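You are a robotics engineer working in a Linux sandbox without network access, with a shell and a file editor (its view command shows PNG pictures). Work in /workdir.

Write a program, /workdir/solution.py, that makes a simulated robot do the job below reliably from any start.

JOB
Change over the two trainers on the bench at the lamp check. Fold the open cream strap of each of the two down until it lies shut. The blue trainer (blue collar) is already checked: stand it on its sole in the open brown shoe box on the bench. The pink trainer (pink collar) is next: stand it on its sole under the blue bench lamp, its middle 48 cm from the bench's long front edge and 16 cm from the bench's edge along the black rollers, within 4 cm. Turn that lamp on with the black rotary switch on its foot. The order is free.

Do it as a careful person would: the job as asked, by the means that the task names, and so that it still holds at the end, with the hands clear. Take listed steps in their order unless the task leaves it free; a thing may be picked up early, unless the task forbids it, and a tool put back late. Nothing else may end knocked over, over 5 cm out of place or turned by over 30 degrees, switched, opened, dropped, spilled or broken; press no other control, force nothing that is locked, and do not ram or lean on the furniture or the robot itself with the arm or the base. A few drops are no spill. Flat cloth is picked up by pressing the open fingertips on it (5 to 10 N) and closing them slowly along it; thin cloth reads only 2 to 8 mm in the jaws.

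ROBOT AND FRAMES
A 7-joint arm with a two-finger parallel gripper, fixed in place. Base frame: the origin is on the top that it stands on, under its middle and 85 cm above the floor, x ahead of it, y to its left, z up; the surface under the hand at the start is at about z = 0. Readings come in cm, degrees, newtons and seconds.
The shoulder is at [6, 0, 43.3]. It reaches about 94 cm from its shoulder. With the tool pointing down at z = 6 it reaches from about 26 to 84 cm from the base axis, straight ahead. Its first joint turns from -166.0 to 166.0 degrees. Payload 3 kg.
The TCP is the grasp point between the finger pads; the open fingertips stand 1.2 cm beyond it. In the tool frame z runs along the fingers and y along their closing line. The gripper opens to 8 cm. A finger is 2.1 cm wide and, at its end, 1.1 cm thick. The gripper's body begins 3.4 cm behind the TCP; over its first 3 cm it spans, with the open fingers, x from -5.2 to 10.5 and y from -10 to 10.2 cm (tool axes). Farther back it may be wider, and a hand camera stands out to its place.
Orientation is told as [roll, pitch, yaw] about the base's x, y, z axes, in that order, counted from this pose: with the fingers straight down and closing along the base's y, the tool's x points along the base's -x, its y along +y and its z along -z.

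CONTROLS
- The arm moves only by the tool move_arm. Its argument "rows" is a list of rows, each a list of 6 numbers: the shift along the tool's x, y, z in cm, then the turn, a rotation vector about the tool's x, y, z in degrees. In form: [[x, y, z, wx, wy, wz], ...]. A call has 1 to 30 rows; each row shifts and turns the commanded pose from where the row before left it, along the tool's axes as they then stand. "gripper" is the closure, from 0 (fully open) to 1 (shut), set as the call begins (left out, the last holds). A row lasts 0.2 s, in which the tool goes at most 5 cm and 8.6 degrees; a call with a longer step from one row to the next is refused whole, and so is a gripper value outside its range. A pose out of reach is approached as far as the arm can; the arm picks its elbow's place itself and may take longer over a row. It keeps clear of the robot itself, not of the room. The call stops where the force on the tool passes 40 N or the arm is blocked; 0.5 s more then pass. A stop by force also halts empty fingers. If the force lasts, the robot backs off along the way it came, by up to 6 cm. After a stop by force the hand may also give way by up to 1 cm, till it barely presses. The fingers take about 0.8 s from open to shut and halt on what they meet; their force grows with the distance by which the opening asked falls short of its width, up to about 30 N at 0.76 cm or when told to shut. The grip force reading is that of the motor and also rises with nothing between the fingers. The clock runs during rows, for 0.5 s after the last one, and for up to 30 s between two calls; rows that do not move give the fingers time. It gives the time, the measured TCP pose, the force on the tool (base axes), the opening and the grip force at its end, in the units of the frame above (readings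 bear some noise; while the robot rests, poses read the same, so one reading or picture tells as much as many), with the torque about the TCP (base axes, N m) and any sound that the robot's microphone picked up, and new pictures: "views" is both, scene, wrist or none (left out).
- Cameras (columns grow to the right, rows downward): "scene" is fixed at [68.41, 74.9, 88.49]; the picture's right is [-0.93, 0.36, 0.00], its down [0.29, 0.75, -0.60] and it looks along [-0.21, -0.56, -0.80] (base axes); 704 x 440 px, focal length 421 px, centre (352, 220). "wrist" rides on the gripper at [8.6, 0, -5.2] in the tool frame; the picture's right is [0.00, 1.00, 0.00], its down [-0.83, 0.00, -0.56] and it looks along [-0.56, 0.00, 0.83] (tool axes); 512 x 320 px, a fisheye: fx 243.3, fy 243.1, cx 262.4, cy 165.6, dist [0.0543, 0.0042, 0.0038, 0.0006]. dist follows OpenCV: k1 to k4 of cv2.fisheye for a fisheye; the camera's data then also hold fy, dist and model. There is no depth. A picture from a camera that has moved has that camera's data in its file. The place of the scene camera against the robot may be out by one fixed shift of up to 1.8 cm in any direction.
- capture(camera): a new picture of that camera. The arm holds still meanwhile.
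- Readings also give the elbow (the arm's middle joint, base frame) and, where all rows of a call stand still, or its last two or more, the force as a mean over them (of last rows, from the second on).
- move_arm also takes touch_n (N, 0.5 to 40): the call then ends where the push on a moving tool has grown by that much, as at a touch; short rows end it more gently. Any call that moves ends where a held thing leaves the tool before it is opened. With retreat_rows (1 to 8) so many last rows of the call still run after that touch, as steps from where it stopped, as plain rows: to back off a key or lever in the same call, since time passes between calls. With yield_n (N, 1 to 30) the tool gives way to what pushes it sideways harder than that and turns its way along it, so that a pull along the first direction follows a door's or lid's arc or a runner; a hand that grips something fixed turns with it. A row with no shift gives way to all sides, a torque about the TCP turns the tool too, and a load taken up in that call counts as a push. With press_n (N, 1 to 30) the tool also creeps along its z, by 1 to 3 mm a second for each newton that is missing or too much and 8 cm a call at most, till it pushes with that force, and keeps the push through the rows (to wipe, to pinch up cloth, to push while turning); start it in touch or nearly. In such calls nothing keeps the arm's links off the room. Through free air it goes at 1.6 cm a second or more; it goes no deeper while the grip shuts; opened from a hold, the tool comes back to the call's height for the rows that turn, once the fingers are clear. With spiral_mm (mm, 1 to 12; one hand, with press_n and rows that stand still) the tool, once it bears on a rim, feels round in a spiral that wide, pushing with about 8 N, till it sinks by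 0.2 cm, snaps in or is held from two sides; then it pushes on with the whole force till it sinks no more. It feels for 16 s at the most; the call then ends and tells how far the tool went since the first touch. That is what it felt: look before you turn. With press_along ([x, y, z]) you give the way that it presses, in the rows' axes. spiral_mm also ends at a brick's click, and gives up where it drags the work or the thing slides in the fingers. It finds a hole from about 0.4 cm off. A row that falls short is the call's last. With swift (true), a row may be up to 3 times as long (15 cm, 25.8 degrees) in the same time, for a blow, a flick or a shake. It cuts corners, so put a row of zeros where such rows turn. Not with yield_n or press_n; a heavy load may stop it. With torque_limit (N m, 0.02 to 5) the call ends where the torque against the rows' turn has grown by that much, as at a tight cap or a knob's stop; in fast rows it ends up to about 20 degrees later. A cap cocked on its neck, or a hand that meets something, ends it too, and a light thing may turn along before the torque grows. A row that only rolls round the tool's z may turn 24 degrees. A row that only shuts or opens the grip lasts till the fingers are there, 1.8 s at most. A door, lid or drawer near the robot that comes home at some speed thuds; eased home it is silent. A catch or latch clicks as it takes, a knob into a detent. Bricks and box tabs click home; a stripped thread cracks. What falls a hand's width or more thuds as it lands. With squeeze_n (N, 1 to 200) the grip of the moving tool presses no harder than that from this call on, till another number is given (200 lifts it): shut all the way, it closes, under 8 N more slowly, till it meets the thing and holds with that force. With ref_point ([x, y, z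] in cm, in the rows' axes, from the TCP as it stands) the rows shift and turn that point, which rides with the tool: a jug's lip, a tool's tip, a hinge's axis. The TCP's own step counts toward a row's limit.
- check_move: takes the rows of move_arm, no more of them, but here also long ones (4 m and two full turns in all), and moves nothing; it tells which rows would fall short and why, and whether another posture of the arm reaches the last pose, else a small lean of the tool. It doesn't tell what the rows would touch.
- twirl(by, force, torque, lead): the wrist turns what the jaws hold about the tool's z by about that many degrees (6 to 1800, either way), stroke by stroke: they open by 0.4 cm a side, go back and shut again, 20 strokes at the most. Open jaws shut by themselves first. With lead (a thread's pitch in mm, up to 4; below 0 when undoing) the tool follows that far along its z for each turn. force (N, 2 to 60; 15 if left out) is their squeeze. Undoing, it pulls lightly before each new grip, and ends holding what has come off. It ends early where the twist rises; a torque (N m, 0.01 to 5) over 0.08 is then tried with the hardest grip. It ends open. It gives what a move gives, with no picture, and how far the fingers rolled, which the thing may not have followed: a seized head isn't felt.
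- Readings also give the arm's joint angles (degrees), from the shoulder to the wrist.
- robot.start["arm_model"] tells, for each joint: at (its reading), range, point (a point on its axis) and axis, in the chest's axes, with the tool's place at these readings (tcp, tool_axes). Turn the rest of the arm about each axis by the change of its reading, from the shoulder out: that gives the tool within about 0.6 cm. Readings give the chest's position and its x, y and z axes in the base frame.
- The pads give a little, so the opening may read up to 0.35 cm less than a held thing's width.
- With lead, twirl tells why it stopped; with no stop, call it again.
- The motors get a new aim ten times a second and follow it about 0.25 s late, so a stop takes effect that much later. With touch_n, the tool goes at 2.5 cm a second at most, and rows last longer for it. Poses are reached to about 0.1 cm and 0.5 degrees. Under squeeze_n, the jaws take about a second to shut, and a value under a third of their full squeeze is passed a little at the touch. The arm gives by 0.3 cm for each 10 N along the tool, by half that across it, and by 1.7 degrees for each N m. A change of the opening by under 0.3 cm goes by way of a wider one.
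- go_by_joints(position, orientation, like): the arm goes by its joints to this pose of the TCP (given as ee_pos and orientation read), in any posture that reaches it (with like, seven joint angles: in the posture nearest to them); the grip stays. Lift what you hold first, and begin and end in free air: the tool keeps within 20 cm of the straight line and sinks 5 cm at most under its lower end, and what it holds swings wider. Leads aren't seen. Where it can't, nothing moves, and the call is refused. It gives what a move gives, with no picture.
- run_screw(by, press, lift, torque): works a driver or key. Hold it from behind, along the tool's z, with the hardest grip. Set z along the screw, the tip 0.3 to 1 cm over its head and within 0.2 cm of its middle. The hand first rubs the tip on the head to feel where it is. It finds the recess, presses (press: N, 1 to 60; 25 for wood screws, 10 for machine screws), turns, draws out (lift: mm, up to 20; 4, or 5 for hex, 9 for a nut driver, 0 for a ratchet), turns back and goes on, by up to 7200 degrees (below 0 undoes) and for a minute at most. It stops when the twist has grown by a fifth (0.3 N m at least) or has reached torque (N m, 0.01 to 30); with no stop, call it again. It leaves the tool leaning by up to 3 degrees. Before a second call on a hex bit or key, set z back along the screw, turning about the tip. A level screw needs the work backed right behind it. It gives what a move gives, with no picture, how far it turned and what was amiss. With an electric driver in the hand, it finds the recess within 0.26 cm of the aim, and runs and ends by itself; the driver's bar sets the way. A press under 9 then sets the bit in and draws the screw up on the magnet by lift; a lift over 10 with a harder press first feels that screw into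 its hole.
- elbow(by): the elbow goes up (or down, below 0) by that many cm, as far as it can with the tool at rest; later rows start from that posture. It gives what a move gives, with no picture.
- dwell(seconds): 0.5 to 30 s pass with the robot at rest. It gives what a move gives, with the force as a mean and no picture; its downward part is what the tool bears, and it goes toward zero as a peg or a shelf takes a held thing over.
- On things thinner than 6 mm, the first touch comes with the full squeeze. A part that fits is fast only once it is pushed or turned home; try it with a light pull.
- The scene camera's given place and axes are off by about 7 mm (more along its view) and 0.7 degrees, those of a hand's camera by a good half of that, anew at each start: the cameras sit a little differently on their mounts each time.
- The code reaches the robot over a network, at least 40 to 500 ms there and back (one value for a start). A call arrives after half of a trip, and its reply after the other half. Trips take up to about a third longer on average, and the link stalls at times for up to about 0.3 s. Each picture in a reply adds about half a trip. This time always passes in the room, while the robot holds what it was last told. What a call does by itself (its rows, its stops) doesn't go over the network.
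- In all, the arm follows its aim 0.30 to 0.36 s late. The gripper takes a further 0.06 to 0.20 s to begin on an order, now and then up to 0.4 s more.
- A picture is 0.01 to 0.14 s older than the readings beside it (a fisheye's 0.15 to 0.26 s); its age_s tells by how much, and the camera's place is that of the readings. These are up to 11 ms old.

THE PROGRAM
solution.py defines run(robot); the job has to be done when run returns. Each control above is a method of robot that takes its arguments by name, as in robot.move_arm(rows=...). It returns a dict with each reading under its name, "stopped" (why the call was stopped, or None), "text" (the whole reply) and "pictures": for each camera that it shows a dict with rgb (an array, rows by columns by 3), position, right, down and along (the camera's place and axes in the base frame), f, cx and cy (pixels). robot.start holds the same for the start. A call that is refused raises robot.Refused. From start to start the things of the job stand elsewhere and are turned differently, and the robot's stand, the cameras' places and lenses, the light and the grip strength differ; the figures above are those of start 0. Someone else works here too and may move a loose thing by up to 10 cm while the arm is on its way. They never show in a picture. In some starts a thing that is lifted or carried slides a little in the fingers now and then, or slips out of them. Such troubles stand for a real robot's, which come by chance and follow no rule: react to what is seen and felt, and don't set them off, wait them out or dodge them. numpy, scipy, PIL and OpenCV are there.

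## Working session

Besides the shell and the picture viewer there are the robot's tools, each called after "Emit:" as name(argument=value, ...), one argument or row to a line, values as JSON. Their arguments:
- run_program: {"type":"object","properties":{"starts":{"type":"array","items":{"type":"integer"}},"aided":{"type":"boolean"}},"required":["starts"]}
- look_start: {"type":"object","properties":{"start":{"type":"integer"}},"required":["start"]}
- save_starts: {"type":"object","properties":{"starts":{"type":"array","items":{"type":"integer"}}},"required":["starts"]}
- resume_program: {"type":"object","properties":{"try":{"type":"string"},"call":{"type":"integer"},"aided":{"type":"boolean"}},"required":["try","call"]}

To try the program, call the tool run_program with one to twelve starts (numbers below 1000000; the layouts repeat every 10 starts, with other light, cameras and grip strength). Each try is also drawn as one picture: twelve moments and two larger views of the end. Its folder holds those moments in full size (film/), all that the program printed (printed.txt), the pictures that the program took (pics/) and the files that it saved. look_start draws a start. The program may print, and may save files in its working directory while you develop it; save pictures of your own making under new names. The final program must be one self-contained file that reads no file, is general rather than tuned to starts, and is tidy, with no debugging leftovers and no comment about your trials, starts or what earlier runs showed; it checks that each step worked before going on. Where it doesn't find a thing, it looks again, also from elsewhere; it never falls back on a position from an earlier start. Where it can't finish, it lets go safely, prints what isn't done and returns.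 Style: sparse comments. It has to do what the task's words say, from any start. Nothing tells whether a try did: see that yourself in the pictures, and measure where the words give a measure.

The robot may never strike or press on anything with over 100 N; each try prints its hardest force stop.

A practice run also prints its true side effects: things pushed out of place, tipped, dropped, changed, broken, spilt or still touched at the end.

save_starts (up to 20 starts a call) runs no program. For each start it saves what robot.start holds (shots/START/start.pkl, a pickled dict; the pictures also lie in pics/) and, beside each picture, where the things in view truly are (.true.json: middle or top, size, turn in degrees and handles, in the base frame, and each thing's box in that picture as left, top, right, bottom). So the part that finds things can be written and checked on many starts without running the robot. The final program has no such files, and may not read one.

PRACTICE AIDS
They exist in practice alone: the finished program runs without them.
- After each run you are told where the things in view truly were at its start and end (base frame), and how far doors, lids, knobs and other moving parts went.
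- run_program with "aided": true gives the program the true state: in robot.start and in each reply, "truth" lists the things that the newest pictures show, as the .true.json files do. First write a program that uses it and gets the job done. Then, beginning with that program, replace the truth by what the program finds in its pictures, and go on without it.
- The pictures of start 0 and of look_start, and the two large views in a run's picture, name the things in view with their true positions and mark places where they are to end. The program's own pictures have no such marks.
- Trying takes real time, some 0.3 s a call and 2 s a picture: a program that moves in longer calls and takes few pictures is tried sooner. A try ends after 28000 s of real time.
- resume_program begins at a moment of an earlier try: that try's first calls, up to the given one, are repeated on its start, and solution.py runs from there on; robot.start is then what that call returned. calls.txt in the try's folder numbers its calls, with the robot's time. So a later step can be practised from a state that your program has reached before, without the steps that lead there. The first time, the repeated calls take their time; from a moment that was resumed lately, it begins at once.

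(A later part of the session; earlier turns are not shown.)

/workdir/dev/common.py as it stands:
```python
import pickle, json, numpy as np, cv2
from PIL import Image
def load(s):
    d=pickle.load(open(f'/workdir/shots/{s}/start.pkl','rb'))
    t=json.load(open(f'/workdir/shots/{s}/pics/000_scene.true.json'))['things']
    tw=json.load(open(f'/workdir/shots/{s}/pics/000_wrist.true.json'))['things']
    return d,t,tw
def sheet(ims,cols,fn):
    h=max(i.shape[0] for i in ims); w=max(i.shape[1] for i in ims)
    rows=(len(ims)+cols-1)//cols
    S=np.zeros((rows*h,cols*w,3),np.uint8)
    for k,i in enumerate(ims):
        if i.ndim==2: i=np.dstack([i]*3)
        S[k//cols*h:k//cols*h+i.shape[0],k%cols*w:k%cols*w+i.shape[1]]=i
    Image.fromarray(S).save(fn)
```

View /workdir/viz/scene0.png

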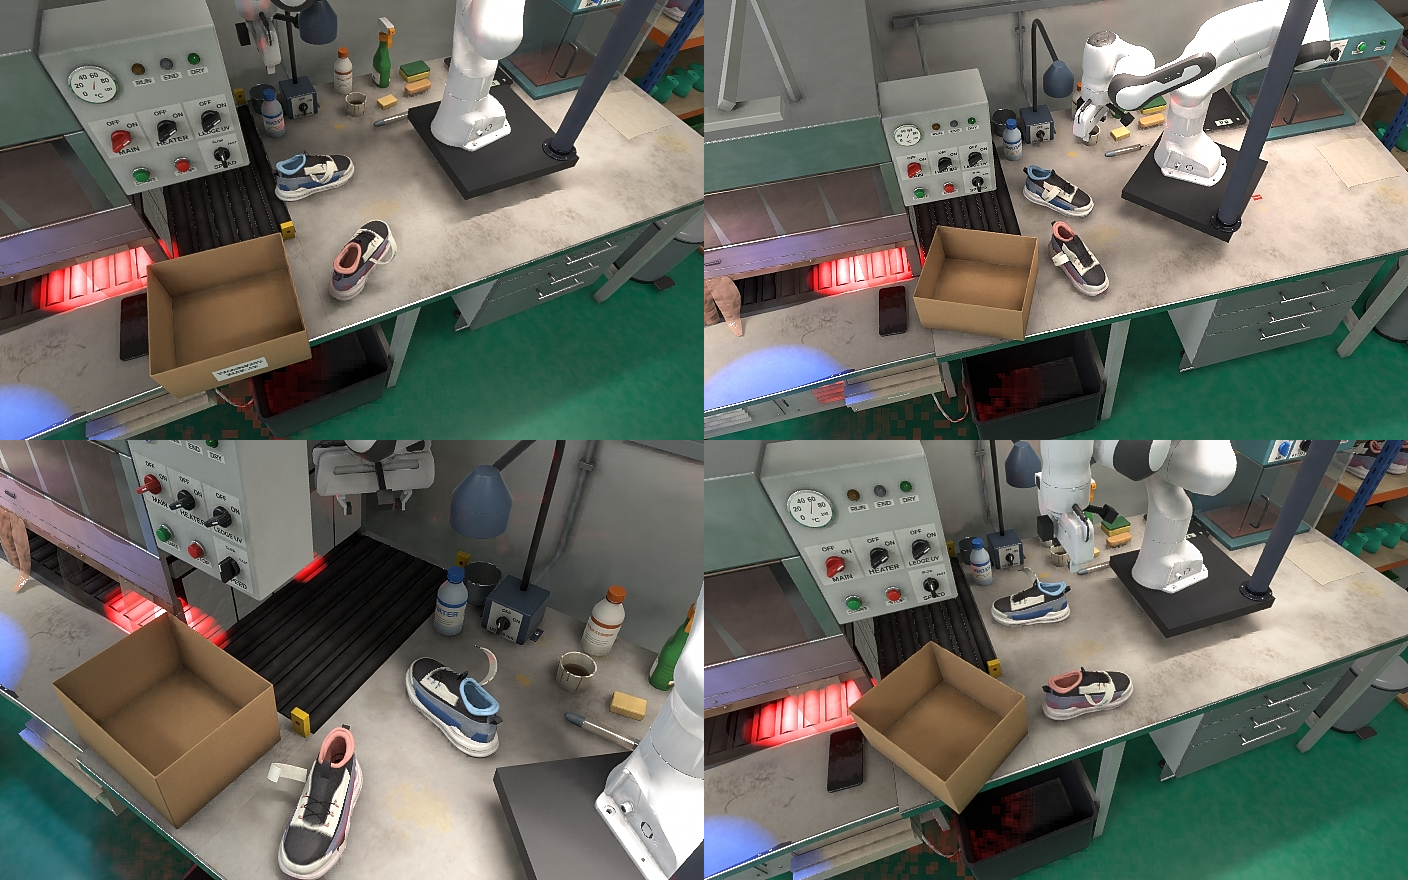

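View /workdir/viz/scene1.png

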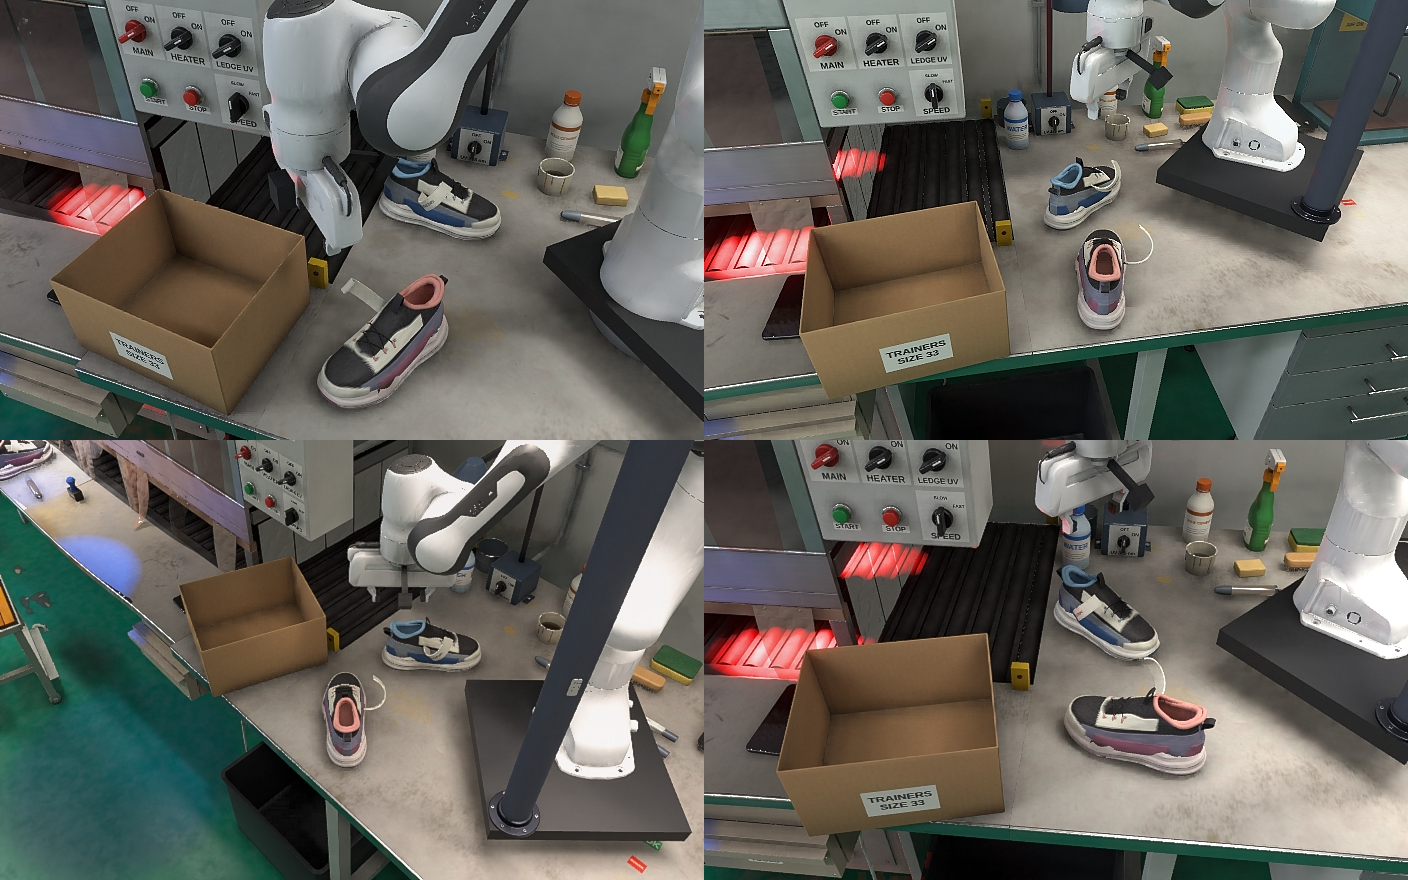

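View /workdir/viz/scene2.png

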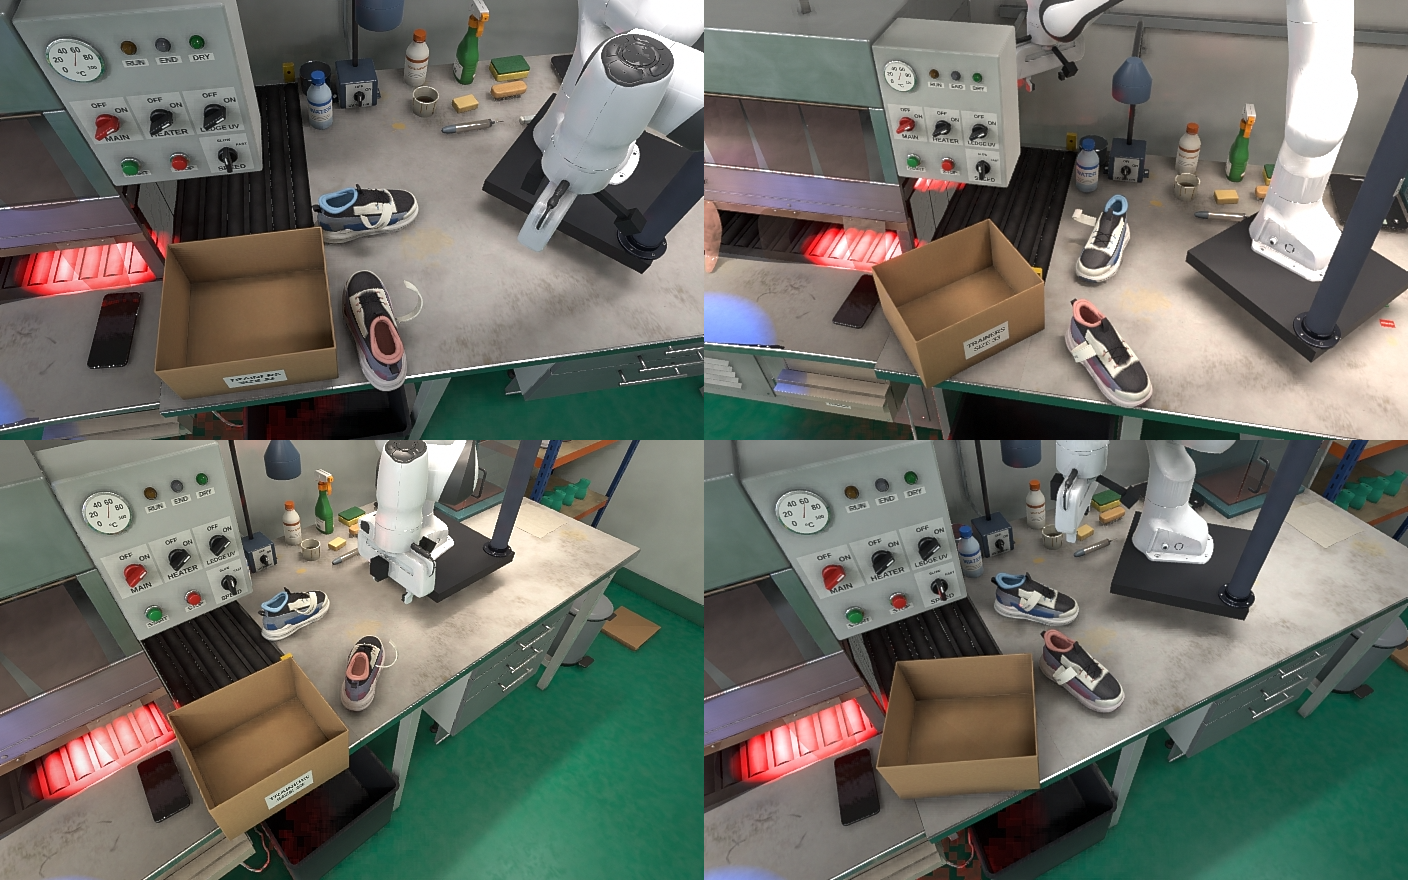

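View /workdir/viz/wrist.png

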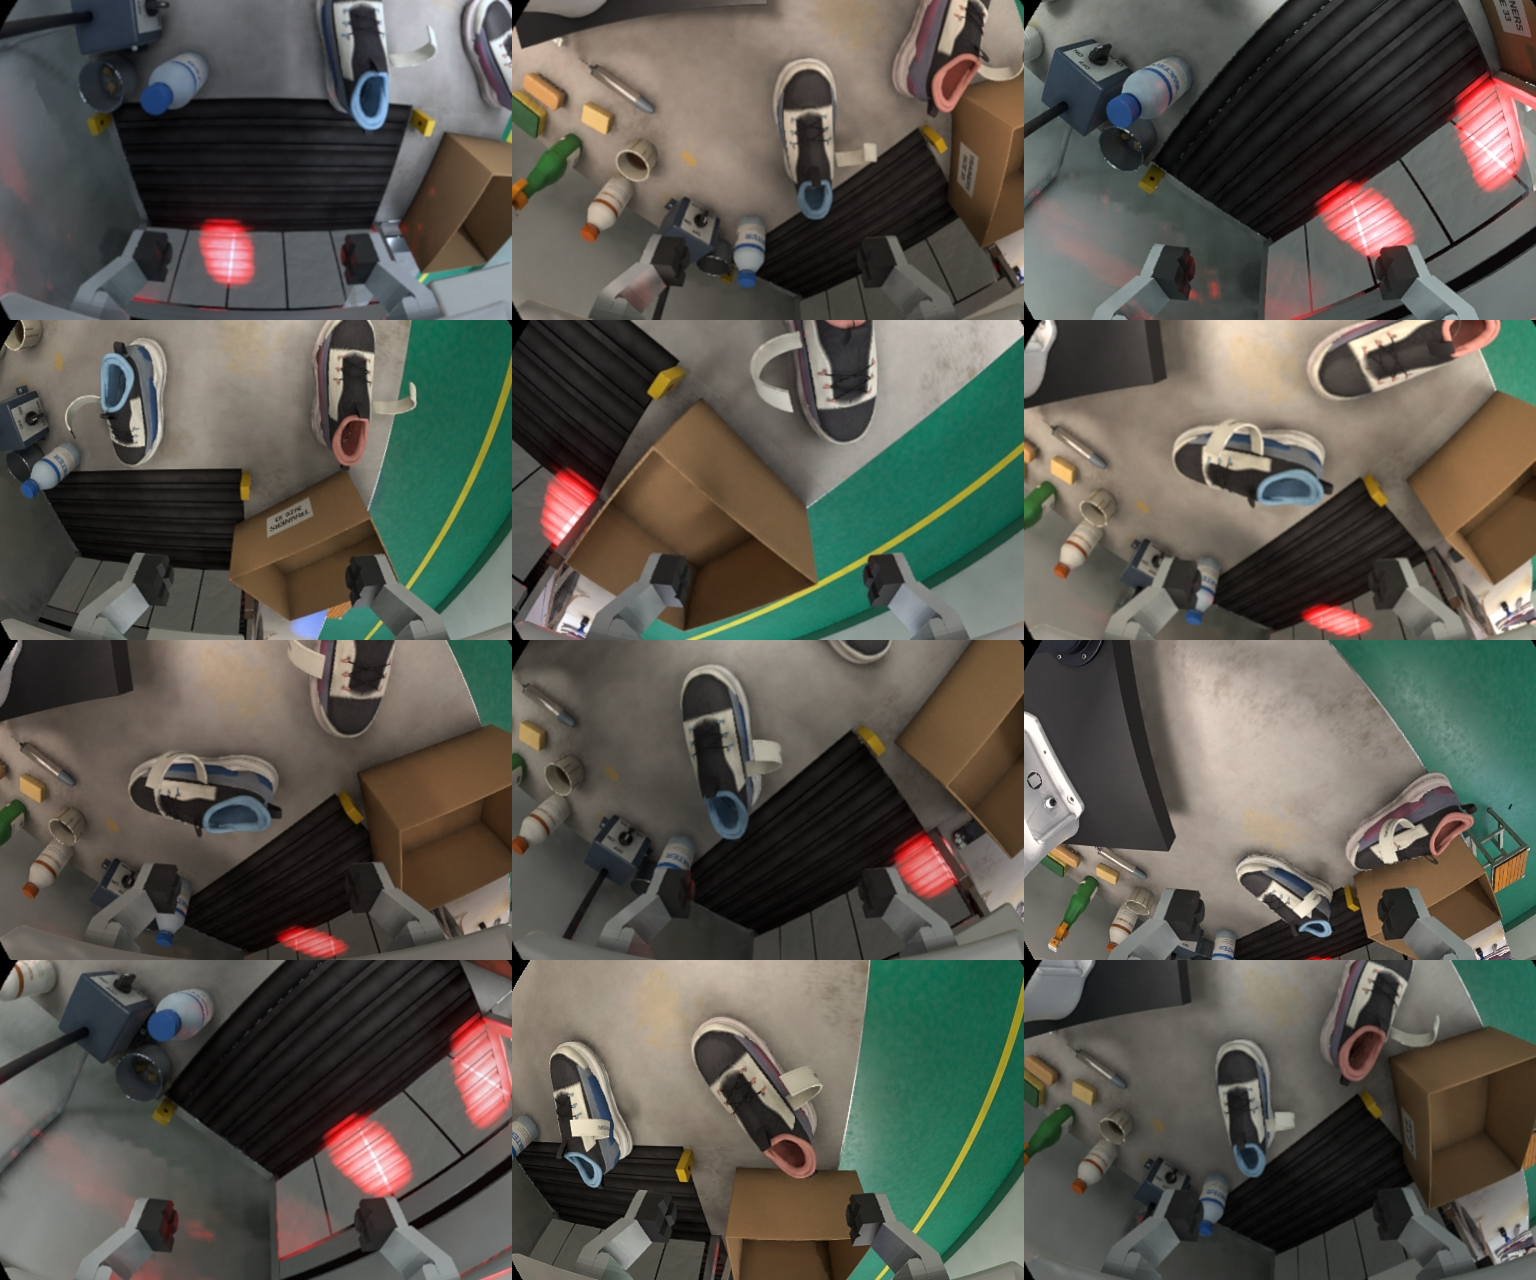

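```bash
cd /workdir/dev; python3 -c "
from common import *
ims=[]
for s in [2,4,5,7,8,14,17,19]:
    d,t,tw=load(s)
    im=d['pictures']['scene']['rgb']
    for x in t:
        if x['name']=='left trainer':
            b=x['box']; cx=(b[0]+b[2])//2; cy=(b[1]+b[3])//2
            c=cv2.getRectSubPix(im,(170,170),(cx,cy))
            ims.append(cv2.resize(c,(380,380),interpolation=cv2.INTER_CUBIC))
sheet(ims[:12],4,'../viz/shoes.png')
ims=[]
for s in [2,4,5,7,8,14,17,19]:
    d,t,tw=load(s)
    im=d['pictures']['scene']['rgb']
    for x in t:
        if x['name']=='bench lamp switch':
            b=x['box']; cx=(b[0]+b[2])//2; cy=(b[1]+b[3])//2
            c=cv2.getRectSubPix(im,(100,100),(cx,cy))
            ims.append(cv2.resize(c,(380,380),interpolation=cv2.INTER_CUBIC))
sheet(ims[:12],4,'../viz/sw.png')
"
```

```text
(no output)
```

View /workdir/viz/shoes.png

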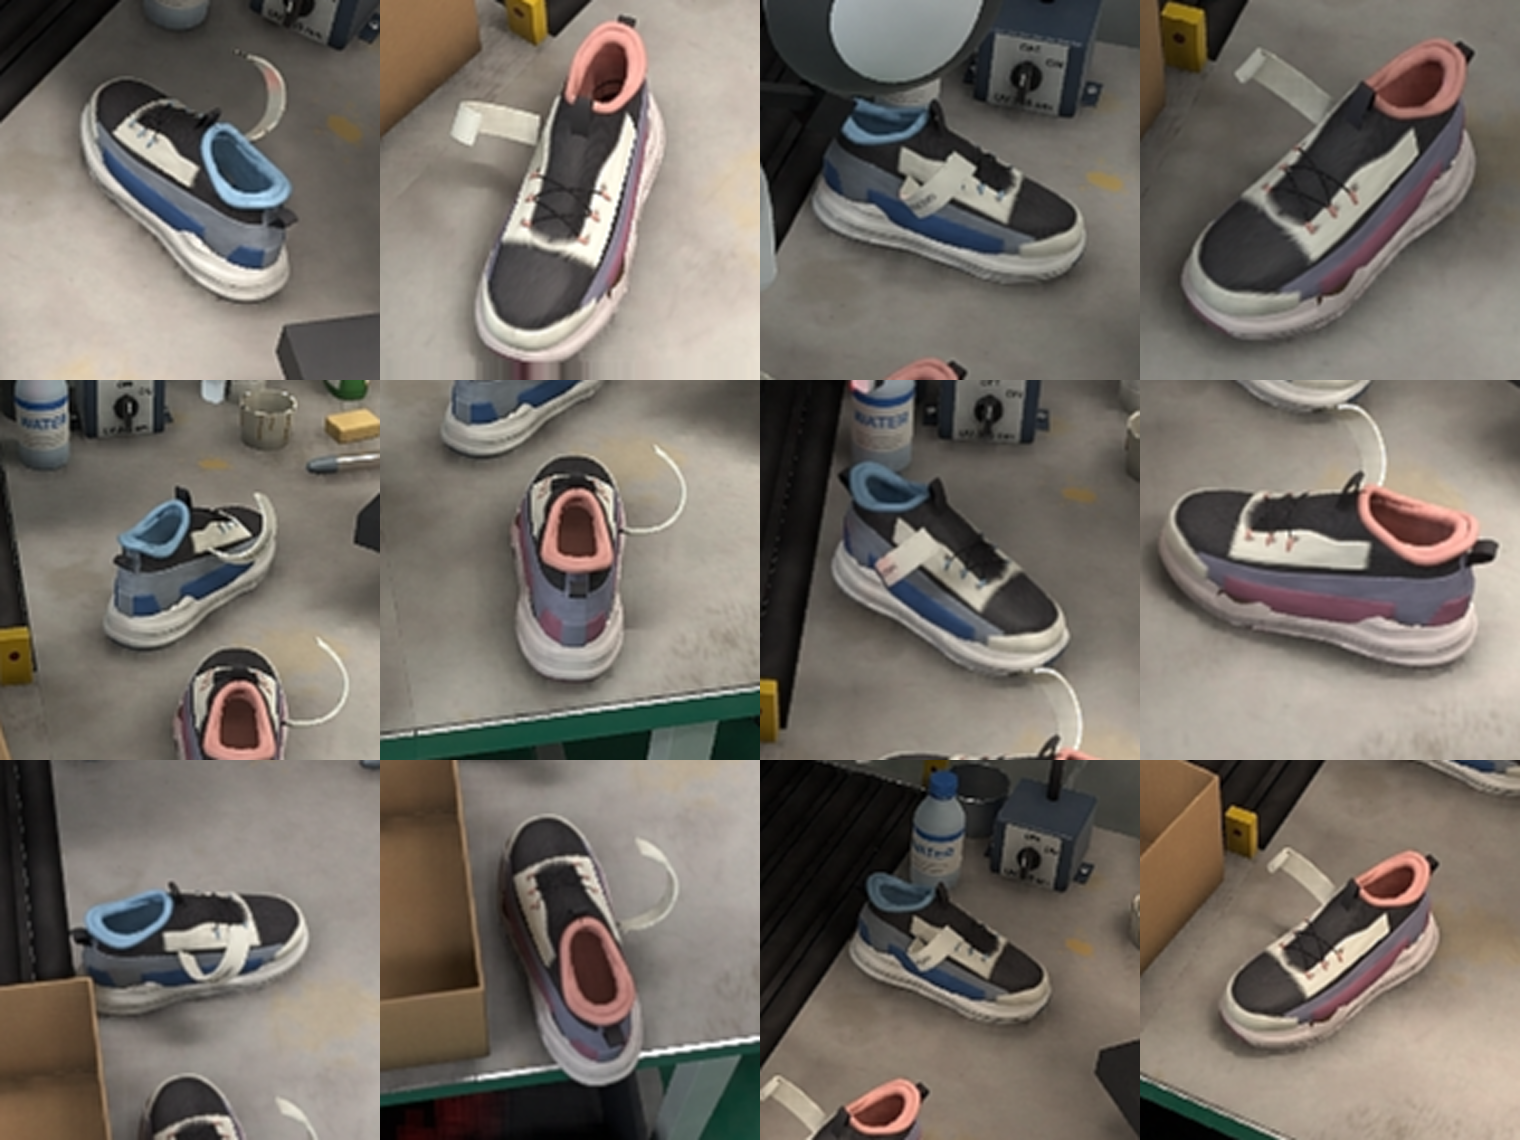

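View /workdir/viz/sw.png

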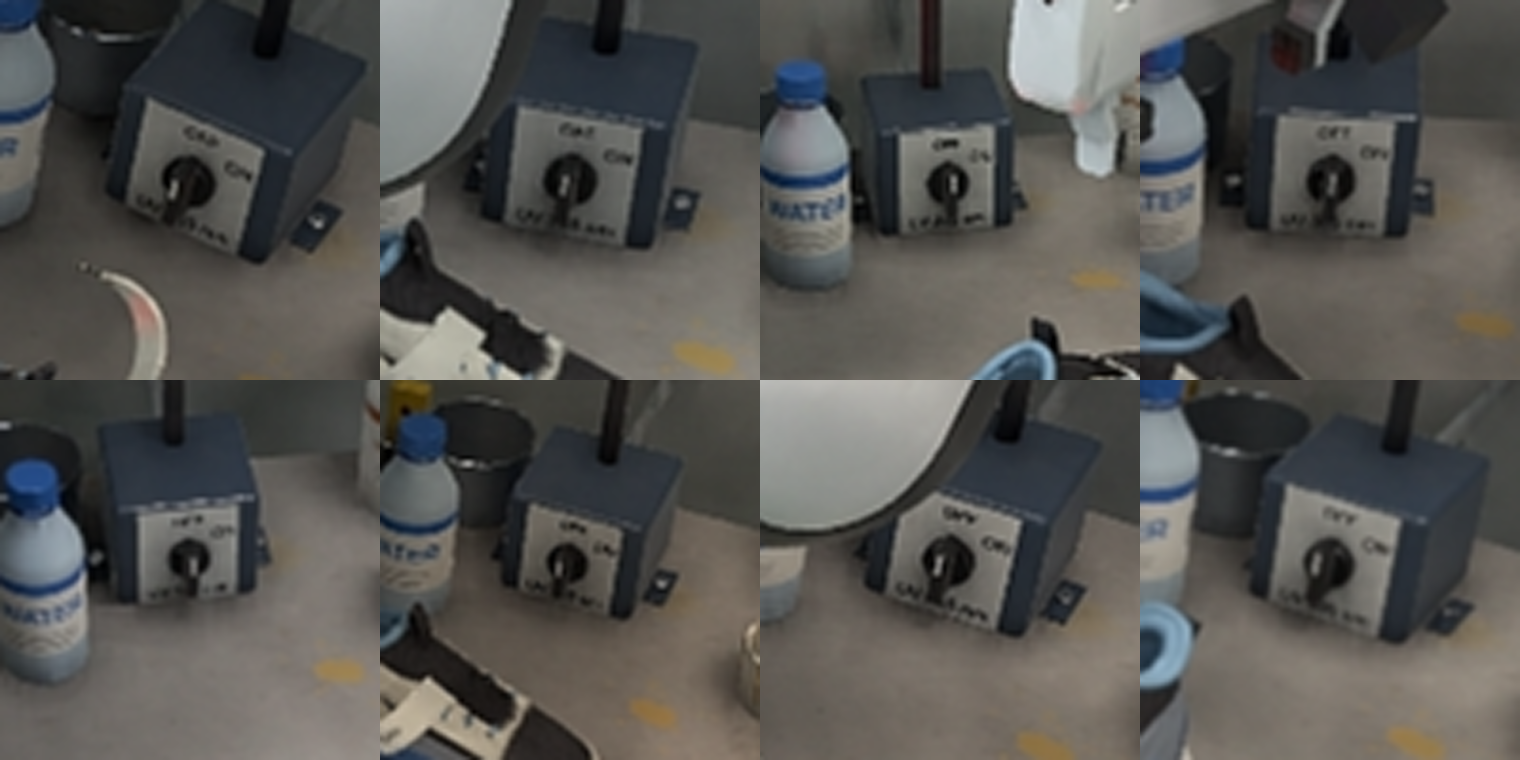

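```bash
cd /workdir/dev; cat >> common.py <<'E'
def Rz(a):
    a=np.radians(a); c,s=np.cos(a),np.sin(a)
    return np.array([[c,-s,0],[s,c,0],[0,0,1.]])
# bench frame = base frame of layout 0
BENCH={0:(0,0),1:(45,0),2:(45,0),3:(0,0),4:(-45,-5),5:(45,0),6:(45,0),7:(45,0),8:(45,5),9:(45,0)}
def b2r(s,P):
    a,dx=BENCH[s%10]
    return (np.asarray(P,float)+[dx,0,0])@Rz(a).T
def r2b(s,P):
    a,dx=BENCH[s%10]
    return np.asarray(P,float)@Rz(a)-[dx,0,0]
def proj(c,P):
    d=np.asarray(P,float)-c['position']
    x=d@np.asarray(c['right']);y=d@np.asarray(c['down']);z=d@np.asarray(c['along'])
    if 'dist' in c:
        r=np.hypot(x,y)+1e-9; th=np.arctan2(r,z); k=c['dist']
        td=th*(1+k[0]*th**2+k[1]*th**4+k[2]*th**6+k[3]*th**8)
        return np.stack([c['f']*td*x/r+c['cx'],c['fy']*td*y/r+c['cy']],-1)
    return np.stack([c['f']*x/z+c['cx'],c['f']*y/z+c['cy']],-1)
def ray(c,uv):
    uv=np.asarray(uv,float)
    x=(uv[...,0]-c['cx'])/c['f']; y=(uv[...,1]-c['cy'])/c.get('fy',c['f'])
    if 'dist' in c:
        td=np.hypot(x,y)+1e-9; th=td.copy(); k=c['dist']
        for _ in range(10): th=td/(1+k[0]*th**2+k[1]*th**4+k[2]*th**6+k[3]*th**8)
        x,y,z=x/td*np.sin(th),y/td*np.sin(th),np.cos(th)
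    else: z=np.ones_like(x)
    d=x[...,None]*np.asarray(c['right'])+y[...,None]*np.asarray(c['down'])+z[...,None]*np.asarray(c['along'])
    return d/np.linalg.norm(d,axis=-1,keepdims=True)
def tri(obs):
    A=np.zeros((3,3));b=np.zeros(3)
    for o,d in obs:
        M=np.eye(3)-np.outer(d,d);A+=M;b+=M@o
    P=np.linalg.solve(A,b)
    return P,[round(float(np.linalg.norm(np.cross(P-o,d))),2) for o,d in obs]
def tri_scene(lst):
    obs=[]
    for s,u,v in lst:
        c=load(s)[0]['pictures']['scene']
        o=r2b(s,c['position']); d=r2b(s,c['position']+ray(c,[u,v]))-o
        obs.append((o,d))
    P,e=tri(obs)
    return P.round(1),e
E
python3 -c "
from common import *
print('shade top',tri_scene([(1,351,62),(2,486,27),(9,428,58)]))
print('shade bottom centre',tri_scene([(1,353,87),(2,479,82),(9,427,91),(0,319,33),(3,320,34)]))
print('lamp elbow',tri_scene([(1,333,20),(9,437,22)]))
print('cab front bottom right',tri_scene([(0,250,169),(1,293,194),(2,258,183),(3,258,164),(5,261,119),(7,268,107),(8,258,171),(9,303,187)]))
print('cab back bottom right',tri_scene([(2,314,120),(9,315,155),(7,287,73)]))
print('cab front top right',tri_scene([(0,214,27),(1,285,110),(9,302,51)]))
print('cab back top right',tri_scene([(1,274,69),(9,315,28)]))
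print('cab front bottom left',tri_scene([(0,126,194),(1,210,203),(2,157,119),(3,127,190),(5,114,125),(7,120,104),(8,121,186),(9,196,183)]))
print('box corner',tri_scene([(0,280,233),(10,298,222)]),tri_scene([(0,309,333),(10,348,292)]),tri_scene([(0,147,264),(10,168,271)]),tri_scene([(0,155,378),(10,212,374)]))
print('yellow front',tri_scene([(0,287,229),(2,299,283),(3,290,227),(4,317,272),(5,300,234),(7,318,236)]))
for s in (0,1,4,8):
    c=load(s)[0]['pictures']['scene']
    uv={0:(560,152),1:(525,224),4:(0,0),8:(641,240)}[s]
    d=ray(c,uv);print(s,c['position']+d*(4-c['position'][2])/d[2])
"

```

```text
shade top (array([ 43.3, -13.5,  44.5]), [0.98, 0.57, 0.71])
shade bottom centre (array([ 42.5, -11.6,  38. ]), [1.78, 0.59, 0.4, 0.53, 1.95])
lamp elbow (array([ 42.5, -38. ,  42. ]), [0.79, 0.79])
cab front bottom right (array([65.1, 12.8, 27. ]), [1.31, 2.34, 3.03, 0.84, 1.12, 2.12, 1.63, 0.32])
cab back bottom right (array([64.9, -0.7, 26.9]), [0.24, 0.91, 0.71])
cab front top right (array([65.3, 12.2, 55.1]), [0.77, 2.19, 2.07])
cab back top right (array([65.4, -3.9, 53.1]), [0.84, 0.84])
cab front bottom left (array([88.3, 12.2, 27.1]), [1.49, 0.57, 2.21, 1.52, 1.69, 1.14, 1.84, 1.89])
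box corner (array([64.3, 26.5, 19.1]), [1.38, 1.38]) (array([65.2, 45.7, 16.1]), [0.15, 0.15]) (array([89.6, 23.5, 19.6]), [0.42, 0.42]) (array([91.4, 44.2, 16.5]), [0.34, 0.34])
yellow front (array([60. , 10.8,  0.9]), [1.43, 1.04, 0.85, 0.76, 0.22, 1.37])
0 [-17.80046077  15.47159191   4.        ]
1 [-16.78684278  16.8631249    4.        ]
4 [  93.82707305 -179.39233116    4.        ]
8 [-17.85061     10.30305261   4.        ]
```

```bash
cd /workdir; cat > dev/lib0.py <<'E'
import numpy as np, pickle
from scipy.spatial.transform import Rotation as Rot
R0=np.diag([-1.,1,-1])
def rot(axis,deg):
    a=np.asarray(axis,float); return Rot.from_rotvec(a/np.linalg.norm(a)*np.radians(deg)).as_matrix()
def Rz(d): return rot([0,0,1],d)
def down(yaw,pitch=0,roll=0): return Rz(yaw)@rot([0,1,0],pitch)@rot([1,0,0],roll)@R0
class Arm:
    def __init__(s,robot):
        s.r=robot; s.take(robot.start)
    def take(s,o):
        s.o=o; s.p=np.array(o['ee_pos'],float); s.R=Rot.from_euler('xyz',o['orientation'],degrees=True).as_matrix()@R0; s.q=np.array(o['joint angles'])
        return o
    def rows(s,way,step=4.5,turn=8):
        p,R=s.p,s.R; out=[]
        for p1,R1 in way:
            p1=np.asarray(p1,float); R1=R if R1 is None else R1
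            w=Rot.from_matrix(R.T@R1).as_rotvec(); n=max(1,int(np.ceil(max(np.linalg.norm(p1-p)/step,np.degrees(np.linalg.norm(w))/turn))))
            d=(p1-p)/n; dR=Rot.from_rotvec(w/n).as_matrix()
            for i in range(n):
                out.append([*map(float,R.T@d),*map(float,np.degrees(w/n))]); R=R@dR
            p=p1
        return out
    def go(s,way,step=4.5,turn=8,views=None,**k):
        rows=s.rows(way,step,turn)
        for i in range(0,len(rows),30):
            kk=dict(k)
            if views and i+30>=len(rows): kk['views']=views
            o=s.take(s.r.move_arm(rows=rows[i:i+30],**kk))
            if o['stopped']: break
        print('go',np.round(way[-1][0],1),'->',s.p,o['orientation'],'q',s.q,'F',o['ft_force'],'w',o['grip_width'],'t',o['t'],o['stopped'] or '',o.get('sound',''))
        return o
    def to(s,p,R=None,**k): return s.go([(p,R)],**k)
    def snap(s,cam='wrist'):
        return s.r.capture(camera=cam)['pictures'][cam]
E
cat dev/lib0.py > solution.py; cat >> solution.py <<'E'
def run(robot):
    a=Arm(robot)
    c=np.array([45.2,25.7,7])
    first=True
    for yaw,pitch,dist in [(0,0,30),(-40,0,30),(-70,0,30),(-40,25,28),(0,25,28),(45,25,28),(45,0,30),(90,0,30),(135,0,30),(135,25,28),(180,25,28),(180,0,30),(220,0,30),(180,0,30),(130,-25,30),(45,-25,30)]:
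        R=down(yaw,pitch)
        al=R@[-.56,0,.83]
        aim=R@(rot([0,1,0],10)@[-.56,0,.83])
        cam=c-aim*dist
        p=cam-R@[8.6,0,-5.2]
        p[2]=max(p[2],24)
        o=a.to(p,R)
        o=robot.capture(camera='wrist')
        if first: print(o); print(robot.check_move(rows=[[0,0,-100,0,0,0]])); first=False
    for p,yaw,pitch in [([55,32,36],0,0),([62,32,36],0,20),([40,25,40],-60,0),([40,18,30],-90,0),([40,18,36],-90,-35),([40,12,22],-90,-35),([50,18,30],-100,-45),([30,18,30],-60,-45),([35,18,36],0,-45)]:
        a.to(p,down(yaw,pitch)); a.snap()
E
```

```text
(no output)
```

Emit:
run_program(
  starts=[10],
  aided=true,
)

```text
start 10: the program ran to its end; ended at 58 s after 51 calls; force stops 0; side effects: none; picture: runs/003_start10/film.png
truly, at the start (base frame, cm): hook-and-loop strap middle [46.8, 3.5, 9.6], turned to 110.1 degrees (shut 0.0, open 120.0); left trainer middle [47.3, -3.4, 6.6], turned -172.0 degrees; box top [76.8, 31.6, 0.4], turned 177.0 degrees; hook-and-loop strap middle [41.1, 31.3, 9.6], turned to 110.1 degrees (shut 0.0, open 120.0); left trainer middle [45.2, 25.7, 6.6], turned -139.0 degrees; bench lamp switch middle [42.0, -31.0, 4.3], turned to 0.0 degrees (shut 0.0, open 60.0); conveyor speed switch middle [69.1, 14.0, 34.0], turned to 0.0 degrees (shut 0.0, open 60.0); ledge lamp switch middle [69.1, 14.0, 42.5], turned to 60.0 degrees (shut 0.0, open 60.0); conveyor stop button middle [76.3, 14.0, 34.0], slid to -0.0 (shut 0.0, open 0.4); heater switch middle [76.3, 14.0, 42.5], turned to 60.0 degrees (shut 0.0, open 60.0); shoe box middle [76.8, 31.6, 7.5], turned 177.0 degrees
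truly, at the end (base frame, cm): hook-and-loop strap middle [46.8, 3.5, 9.6], turned to 110.1 degrees (shut 0.0, open 120.0); left trainer middle [47.3, -3.4, 6.6], turned -172.0 degrees; box top [76.8, 31.6, 0.4], turned 177.0 degrees; hook-and-loop strap middle [41.1, 31.3, 9.6], turned to 110.1 degrees (shut 0.0, open 120.0); left trainer middle [45.2, 25.7, 6.6], turned -139.0 degrees; bench lamp switch middle [42.0, -31.0, 4.3], turned to 0.0 degrees (shut 0.0, open 60.0); conveyor speed switch middle [69.1, 14.0, 34.0], turned to 0.0 degrees (shut 0.0, open 60.0); ledge lamp switch middle [69.1, 14.0, 42.5], turned to 60.0 degrees (shut 0.0, open 60.0); conveyor stop button middle [76.3, 14.0, 34.0], slid to -0.0 (shut 0.0, open 0.4); heater switch middle [76.3, 14.0, 42.5], turned to 60.0 degrees (shut 0.0, open 60.0)
truly, parts that move: hook-and-loop strap turns from 0 (shut) to 120 (open) degrees: 110.1 at the start, 110.1 to 110.1 on the way, 110.1 at the end; hook-and-loop strap turns from 0 (shut) to 120 (open) degrees: 110.1 at the start, 110.1 to 110.1 on the way, 110.1 at the end; bench lamp switch turns from 0 (shut) to 60 (open) degrees: 0 at the start, 0 to 0 on the way, 0 at the end; conveyor speed switch turns from 0 (shut) to 60 (open) degrees: 0 at the start, 0 to 0 on the way, 0 at the end; ledge lamp switch turns from 0 (shut) to 60 (open) degrees: 60 at the start, 60 to 60 on the way, 60 at the end; conveyor stop button slides from 0 (shut) to 4 (open) mm: -0 at the start, -0 to -0 on the way, -0 at the end; heater switch turns from 0 (shut) to 60 (open) degrees: 60 at the start, 60 to 60 on the way, 60 at the end; conveyor start button slides from 0 (shut) to 4 (open) mm: -0 at the start, -0 to -0 on the way, -0 at the end
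  -3.8   5.7 146.1   0.9  37.8 -61.7] F [-0.6, -0.2, -0.6] w 8.01 t 16.9  
go [47.8 23.1 29.2] -> [47.91 23.19 29.16] [0.2, 0.2, 135.0] q [  23.8    0.9    5.2  140.5   -0.5   38.7 -105.6] F [0.4, -0.3, 0.0] w 8.01 t 19.3  
go [40.9 30.  26.7] -> [41.08 30.06 26.83] [-0.3, 25.3, 134.5] q [ 33.    3.2  13.5 142.  -40.1  42.9 -56.3] F [0.2, -0.3, -0.8] w 8.01 t 21.3  
go [39.1 25.7 26.7] -> [38.85 25.7  26.71] [-0.3, 24.8, -179.9] q [ 27.   -6.9   7.3 158.8 -61.4  14.3 -87.5] F [0.3, -0.7, 0.0] w 8.01 t 23.7  
go [48.8 25.7 29.2] -> [48.85 25.61 29.15] [0.0, -0.3, 179.9] q [  32.7    3.9   -1.9  136.6    0.5   39.7 -149.4] F [-0.1, -0.5, -0.7] w 8.01 t 25.7  
go [48.  28.  29.2] -> [48.01 28.06 29.25] [0.2, 0.0, -139.9] q [  32.     4.6    1.8  135.6   -0.6   39.8 -185.8] F [0.3, -0.2, 0.0] w 8.01 t 28.2  
go [48.8 25.7 29.2] -> [48.81 25.73 29.15] [0.1, 0.1, 179.9] q [  31.4    3.9   -0.4  136.6   -0.2   39.5 -148.7] F [-0.4, -0.1, -0.9] w 8.01 t 30.6  
go [53.4 16.  25.6] -> [53.27 16.49 25.69] [-0.4, -25.0, 130.7] q [  25.2   13.9  -12.4  127.8   31.2   54.9 -139.6] F [-0.8, 0.1, 0.2] w 8.01 t 33.2  
go [36.2 16.7 25.6] -> [36.39 16.32 25.61] [0.1, -24.7, 44.4] q [ 40.2 -12.7   2.3 168.   89.6   1.4 -91.1] F [-1.0, 0.2, 0.2] w 8.01 t 36.9  
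go [55 32 36] -> [55.08 32.   36.02] [-0.1, 0.0, 0.0] q [ -2.8  13.4  37.7 115.5 -10.1  54.3  40. ] F [-0.4, 0.8, -0.2] w 8.01 t 39.9  
go [62 32 36] -> [61.91 32.09 35.98] [0.0, 20.1, 0.2] q [  0.3  37.2  36.3  80.9 -10.1  85.1  36.1] F [0.3, 0.5, -0.5] w 8.01 t 41.7  
go [40 25 40] -> [40.06 25.13 39.75] [0.2, 0.0, -60.3] q [ -5.2 -25.2  40.  143.9  19.   57.1  81.8] F [0.2, 0.6, -0.1] w 8.01 t 44.5  
go [40 18 30] -> [39.85 18.12 30.03] [-0.1, 0.2, -89.7] q [-13.  -20.7  44.1 156.8  22.5  40.6 101.4] F [0.0, -0.4, 0.0] w 8.01 t 46.5  
go [40 18 36] -> [40.02 17.7  36.06] [0.0, -35.1, -90.2] q [-36.9 -36.6  73.4 141.7   4.4  68.7 115. ] F [0.2, 0.3, -0.3] w 8.01 t 48.7  
go [40 12 22] -> [39.96 12.16 22.08] [0.0, -35.2, -90.2] q [-57.5 -49.5 100.2 150.9  28.3  48.4 102.2] F [0.1, -0.2, 0.7] w 8.01 t 50.7  
go [50 18 30] -> [49.87 17.84 30.03] [0.0, -44.9, -99.5] q [-73.7 -63.7  98.  120.2  23.8  77.2 104.5] F [0.2, -0.2, -0.5] w 8.01 t 52.7  
go [30 18 30] -> [37.02 18.23 30.23] [-0.2, -44.9, -73.7] q [-34.5 -49.7  86.  150.5  10.6  57.7 105.3] F [0.2, -0.6, -0.3] w 8.01 t 55.2  
go [35 18 36] -> [35.77 17.97 33.95] [0.5, -45.1, -26.8] q [ -1.5 -48.3  56.5 173.9 -11.3  24.1  85.1] F [0.1, -0.3, -0.1] w 8.01 t 58.1
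```

```bash
cd /workdir; ls runs/003_start10 runs/003_start10/pics | head -30; head -c 2500 runs/003_start10/printed.txt | tail -c 2300; echo; grep -n -i "short\|reach" runs/003_start10/printed.txt | cut -c1-900; head -5 runs/003_start10/calls.txt | cut -c1-300; cat >> dev/common.py <<'E'
import glob
def runpics(run,cam='wrist'):
    out=[]
    for f in sorted(glob.glob(f'/workdir/runs/{run}*/pics/*_{cam}.png')):
        c=json.load(open(f[:-4]+'.json'))
        for k in ('position','right','down','along'): c[k]=np.array(c[k])
        c['rgb']=np.array(Image.open(f).convert('RGB')); c['file']=f
        out.append(c)
    return out
def label(im,t):
    im=im.copy(); cv2.putText(im,str(t),(4,16),0,.55,(255,255,0),2); return im
E
cd dev; python3 -c "
from common import *
P=runpics('003'); print(len(P))
sheet([label(p['rgb'],i) for i,p in enumerate(P)][1:13],3,'../viz/a.png')
sheet([label(p['rgb'],i) for i,p in enumerate(P)][14:26],3,'../viz/b.png')
"
```

```text
runs/003_start10:
calls.txt
film
film.png
pics
printed.txt
solution.py

runs/003_start10/pics:
000_scene.json
000_scene.png
000_wrist.json
000_wrist.png
002_wrist.json
002_wrist.png
005_wrist.json
005_wrist.png
008_wrist.json
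008_wrist.png
010_wrist.json
010_wrist.png
012_wrist.json
012_wrist.png
015_wrist.json
015_wrist.png
017_wrist.json
017_wrist.png
019_wrist.json
019_wrist.png
022_wrist.json
ame': 'hook-and-loop strap', 'centre': [46.8, 3.5, 9.6], 'handles': [[44.6, 3.1, 12.4]], 'moves': 'turns', 'axis': [-0.77, -0.11, -0.63], 'pivot': [48.9, 0.3, 7.6], 'now': 110.1, 'shut_open': [0.0, 120.0]}, {'name': 'left trainer', 'centre': [47.3, -3.4, 6.6], 'size': [23.6, 9.8, 13.3], 'yaw': -172.0, 'tilt': 0, 'foot_top_z': [0.0, 13.3]}, {'name': 'box', 'top': [76.8, 31.6, 0.4], 'size': [27.4, 22.9], 'yaw': 177.0}, {'name': 'hook-and-loop strap', 'centre': [41.1, 31.3, 9.6], 'handles': [[39.5, 29.8, 12.4]], 'moves': 'turns', 'axis': [-0.59, -0.51, -0.63], 'pivot': [44.6, 29.8, 7.6], 'now': 110.1, 'shut_open': [0.0, 120.0]}, {'name': 'left trainer', 'centre': [45.2, 25.7, 6.6], 'size': [23.6, 9.8, 13.3], 'yaw': -139.0, 'tilt': 0, 'foot_top_z': [0.0, 13.3]}, {'name': 'bench lamp switch', 'centre': [42.0, -31.0, 4.3], 'handles': [[42.0, -30.2, 4.3]], 'moves': 'turns', 'axis': [0.0, -1.0, 0.0], 'pivot': [42.0, -32.0, 4.3], 'now': 0.0, 'shut_open': [0.0, 60.0]}, {'name': 'conveyor speed switch', 'centre': [69.1, 14.0, 34.0], 'handles': [[69.1, 14.8, 34.0]], 'moves': 'turns', 'axis': [0.0, -1.0, 0.0], 'pivot': [69.1, 13.0, 34.0], 'now': 0.0, 'shut_open': [0.0, 60.0]}, {'name': 'ledge lamp switch', 'centre': [69.1, 14.0, 42.5], 'handles': [[69.1, 14.8, 42.5]], 'moves': 'turns', 'axis': [0.0, -1.0, 0.0], 'pivot': [69.1, 13.0, 42.5], 'now': 60.0, 'shut_open': [0.0, 60.0]}, {'name': 'conveyor stop button', 'centre': [76.3, 14.0, 34.0], 'handles': [[76.3, 14.6, 34.0]], 'moves': 'slides', 'axis': [0.0, -1.0, 0.0], 'now': -0.0, 'shut_open': [0.0, 0.4]}, {'name': 'heater switch', 'centre': [76.3, 14.0, 42.5], 'handles':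 [[76.3, 14.8, 42.5]], 'moves': 'turns', 'axis': [0.0, -1.0, 0.0], 'pivot': [76.3, 13.0, 42.5], 'now': 60.0, 'shut_open': [0.0, 60.0]}, {'name': 'shoe box', 'centre': [76.8, 31.6, 7.5], 'size': [28.0, 23.5, 15.0], 'yaw': 177.0, 'tilt': 0, 'foot_top_z': [0.0, 15.0]}, {'name': 'conveyor start button', 'centre': [83.5, 14.0, 34.0], 'handles': [[83.5, 14.6, 34.0]], 'moves': 'slides', 'axis': [0.0, -1.0, 0.0], 'now': -0.0, 'shut_open': [0.0, 0.4]}], 'pictures': {'wrist': {'position': array([32.73, 25.69, 34.28]), 'right': array([1.1e-03, 1.0e+00, 6.0e-04]), 'down': array([ 0.8274, -0.0013,  0.5616]), 'along': array([ 5.616e-01, -1.000e-04, -8.274e-01]), 'f': 243
51:{'stopped': None, 'text': 'would fall short: row 1 (row 1: the arm is stretched; short by 43.9 cm and 0.0 degrees; no clear posture reaches the last pose from here)', 'would fall short': 'row 1 (row 1: the arm is stretched; short by 43.9 cm and 0.0 degrees; no clear posture reaches the last pose from here)', 'truth': [{'name': 'hook-and-loop strap', 'centre': [46.8, 3.5, 9.6], 'handles': [[44.6, 3.1, 12.4]], 'moves': 'turns', 'axis': [-0.77, -0.11, -0.63], 'pivot': [48.9, 0.3, 7.6], 'now': 110.1, 'shut_open': [0.0, 120.0]}, {'name': 'left trainer', 'centre': [47.3, -3.4, 6.6], 'size': [23.6, 9.8, 13.3], 'yaw': -172.0, 'tilt': 0, 'foot_top_z': [0.0, 13.3]}, {'name': 'box', 'top': [76.8, 31.6, 0.4], 'size': [27.4, 22.9], 'yaw': 177.0}, {'name': 'hook-and-loop strap', 'centre': [41.1, 31.3, 9.6], 'handles': [[39.5, 29.8, 12.4]], 'moves': 'turns', 'axis': [-0.59, -0.51, -0.63], 'pivot': [
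1 1.1 s move_arm
2 1.3 s capture
3 1.6 s check_move
4 3.7 s move_arm
5 3.9 s capture
26
```

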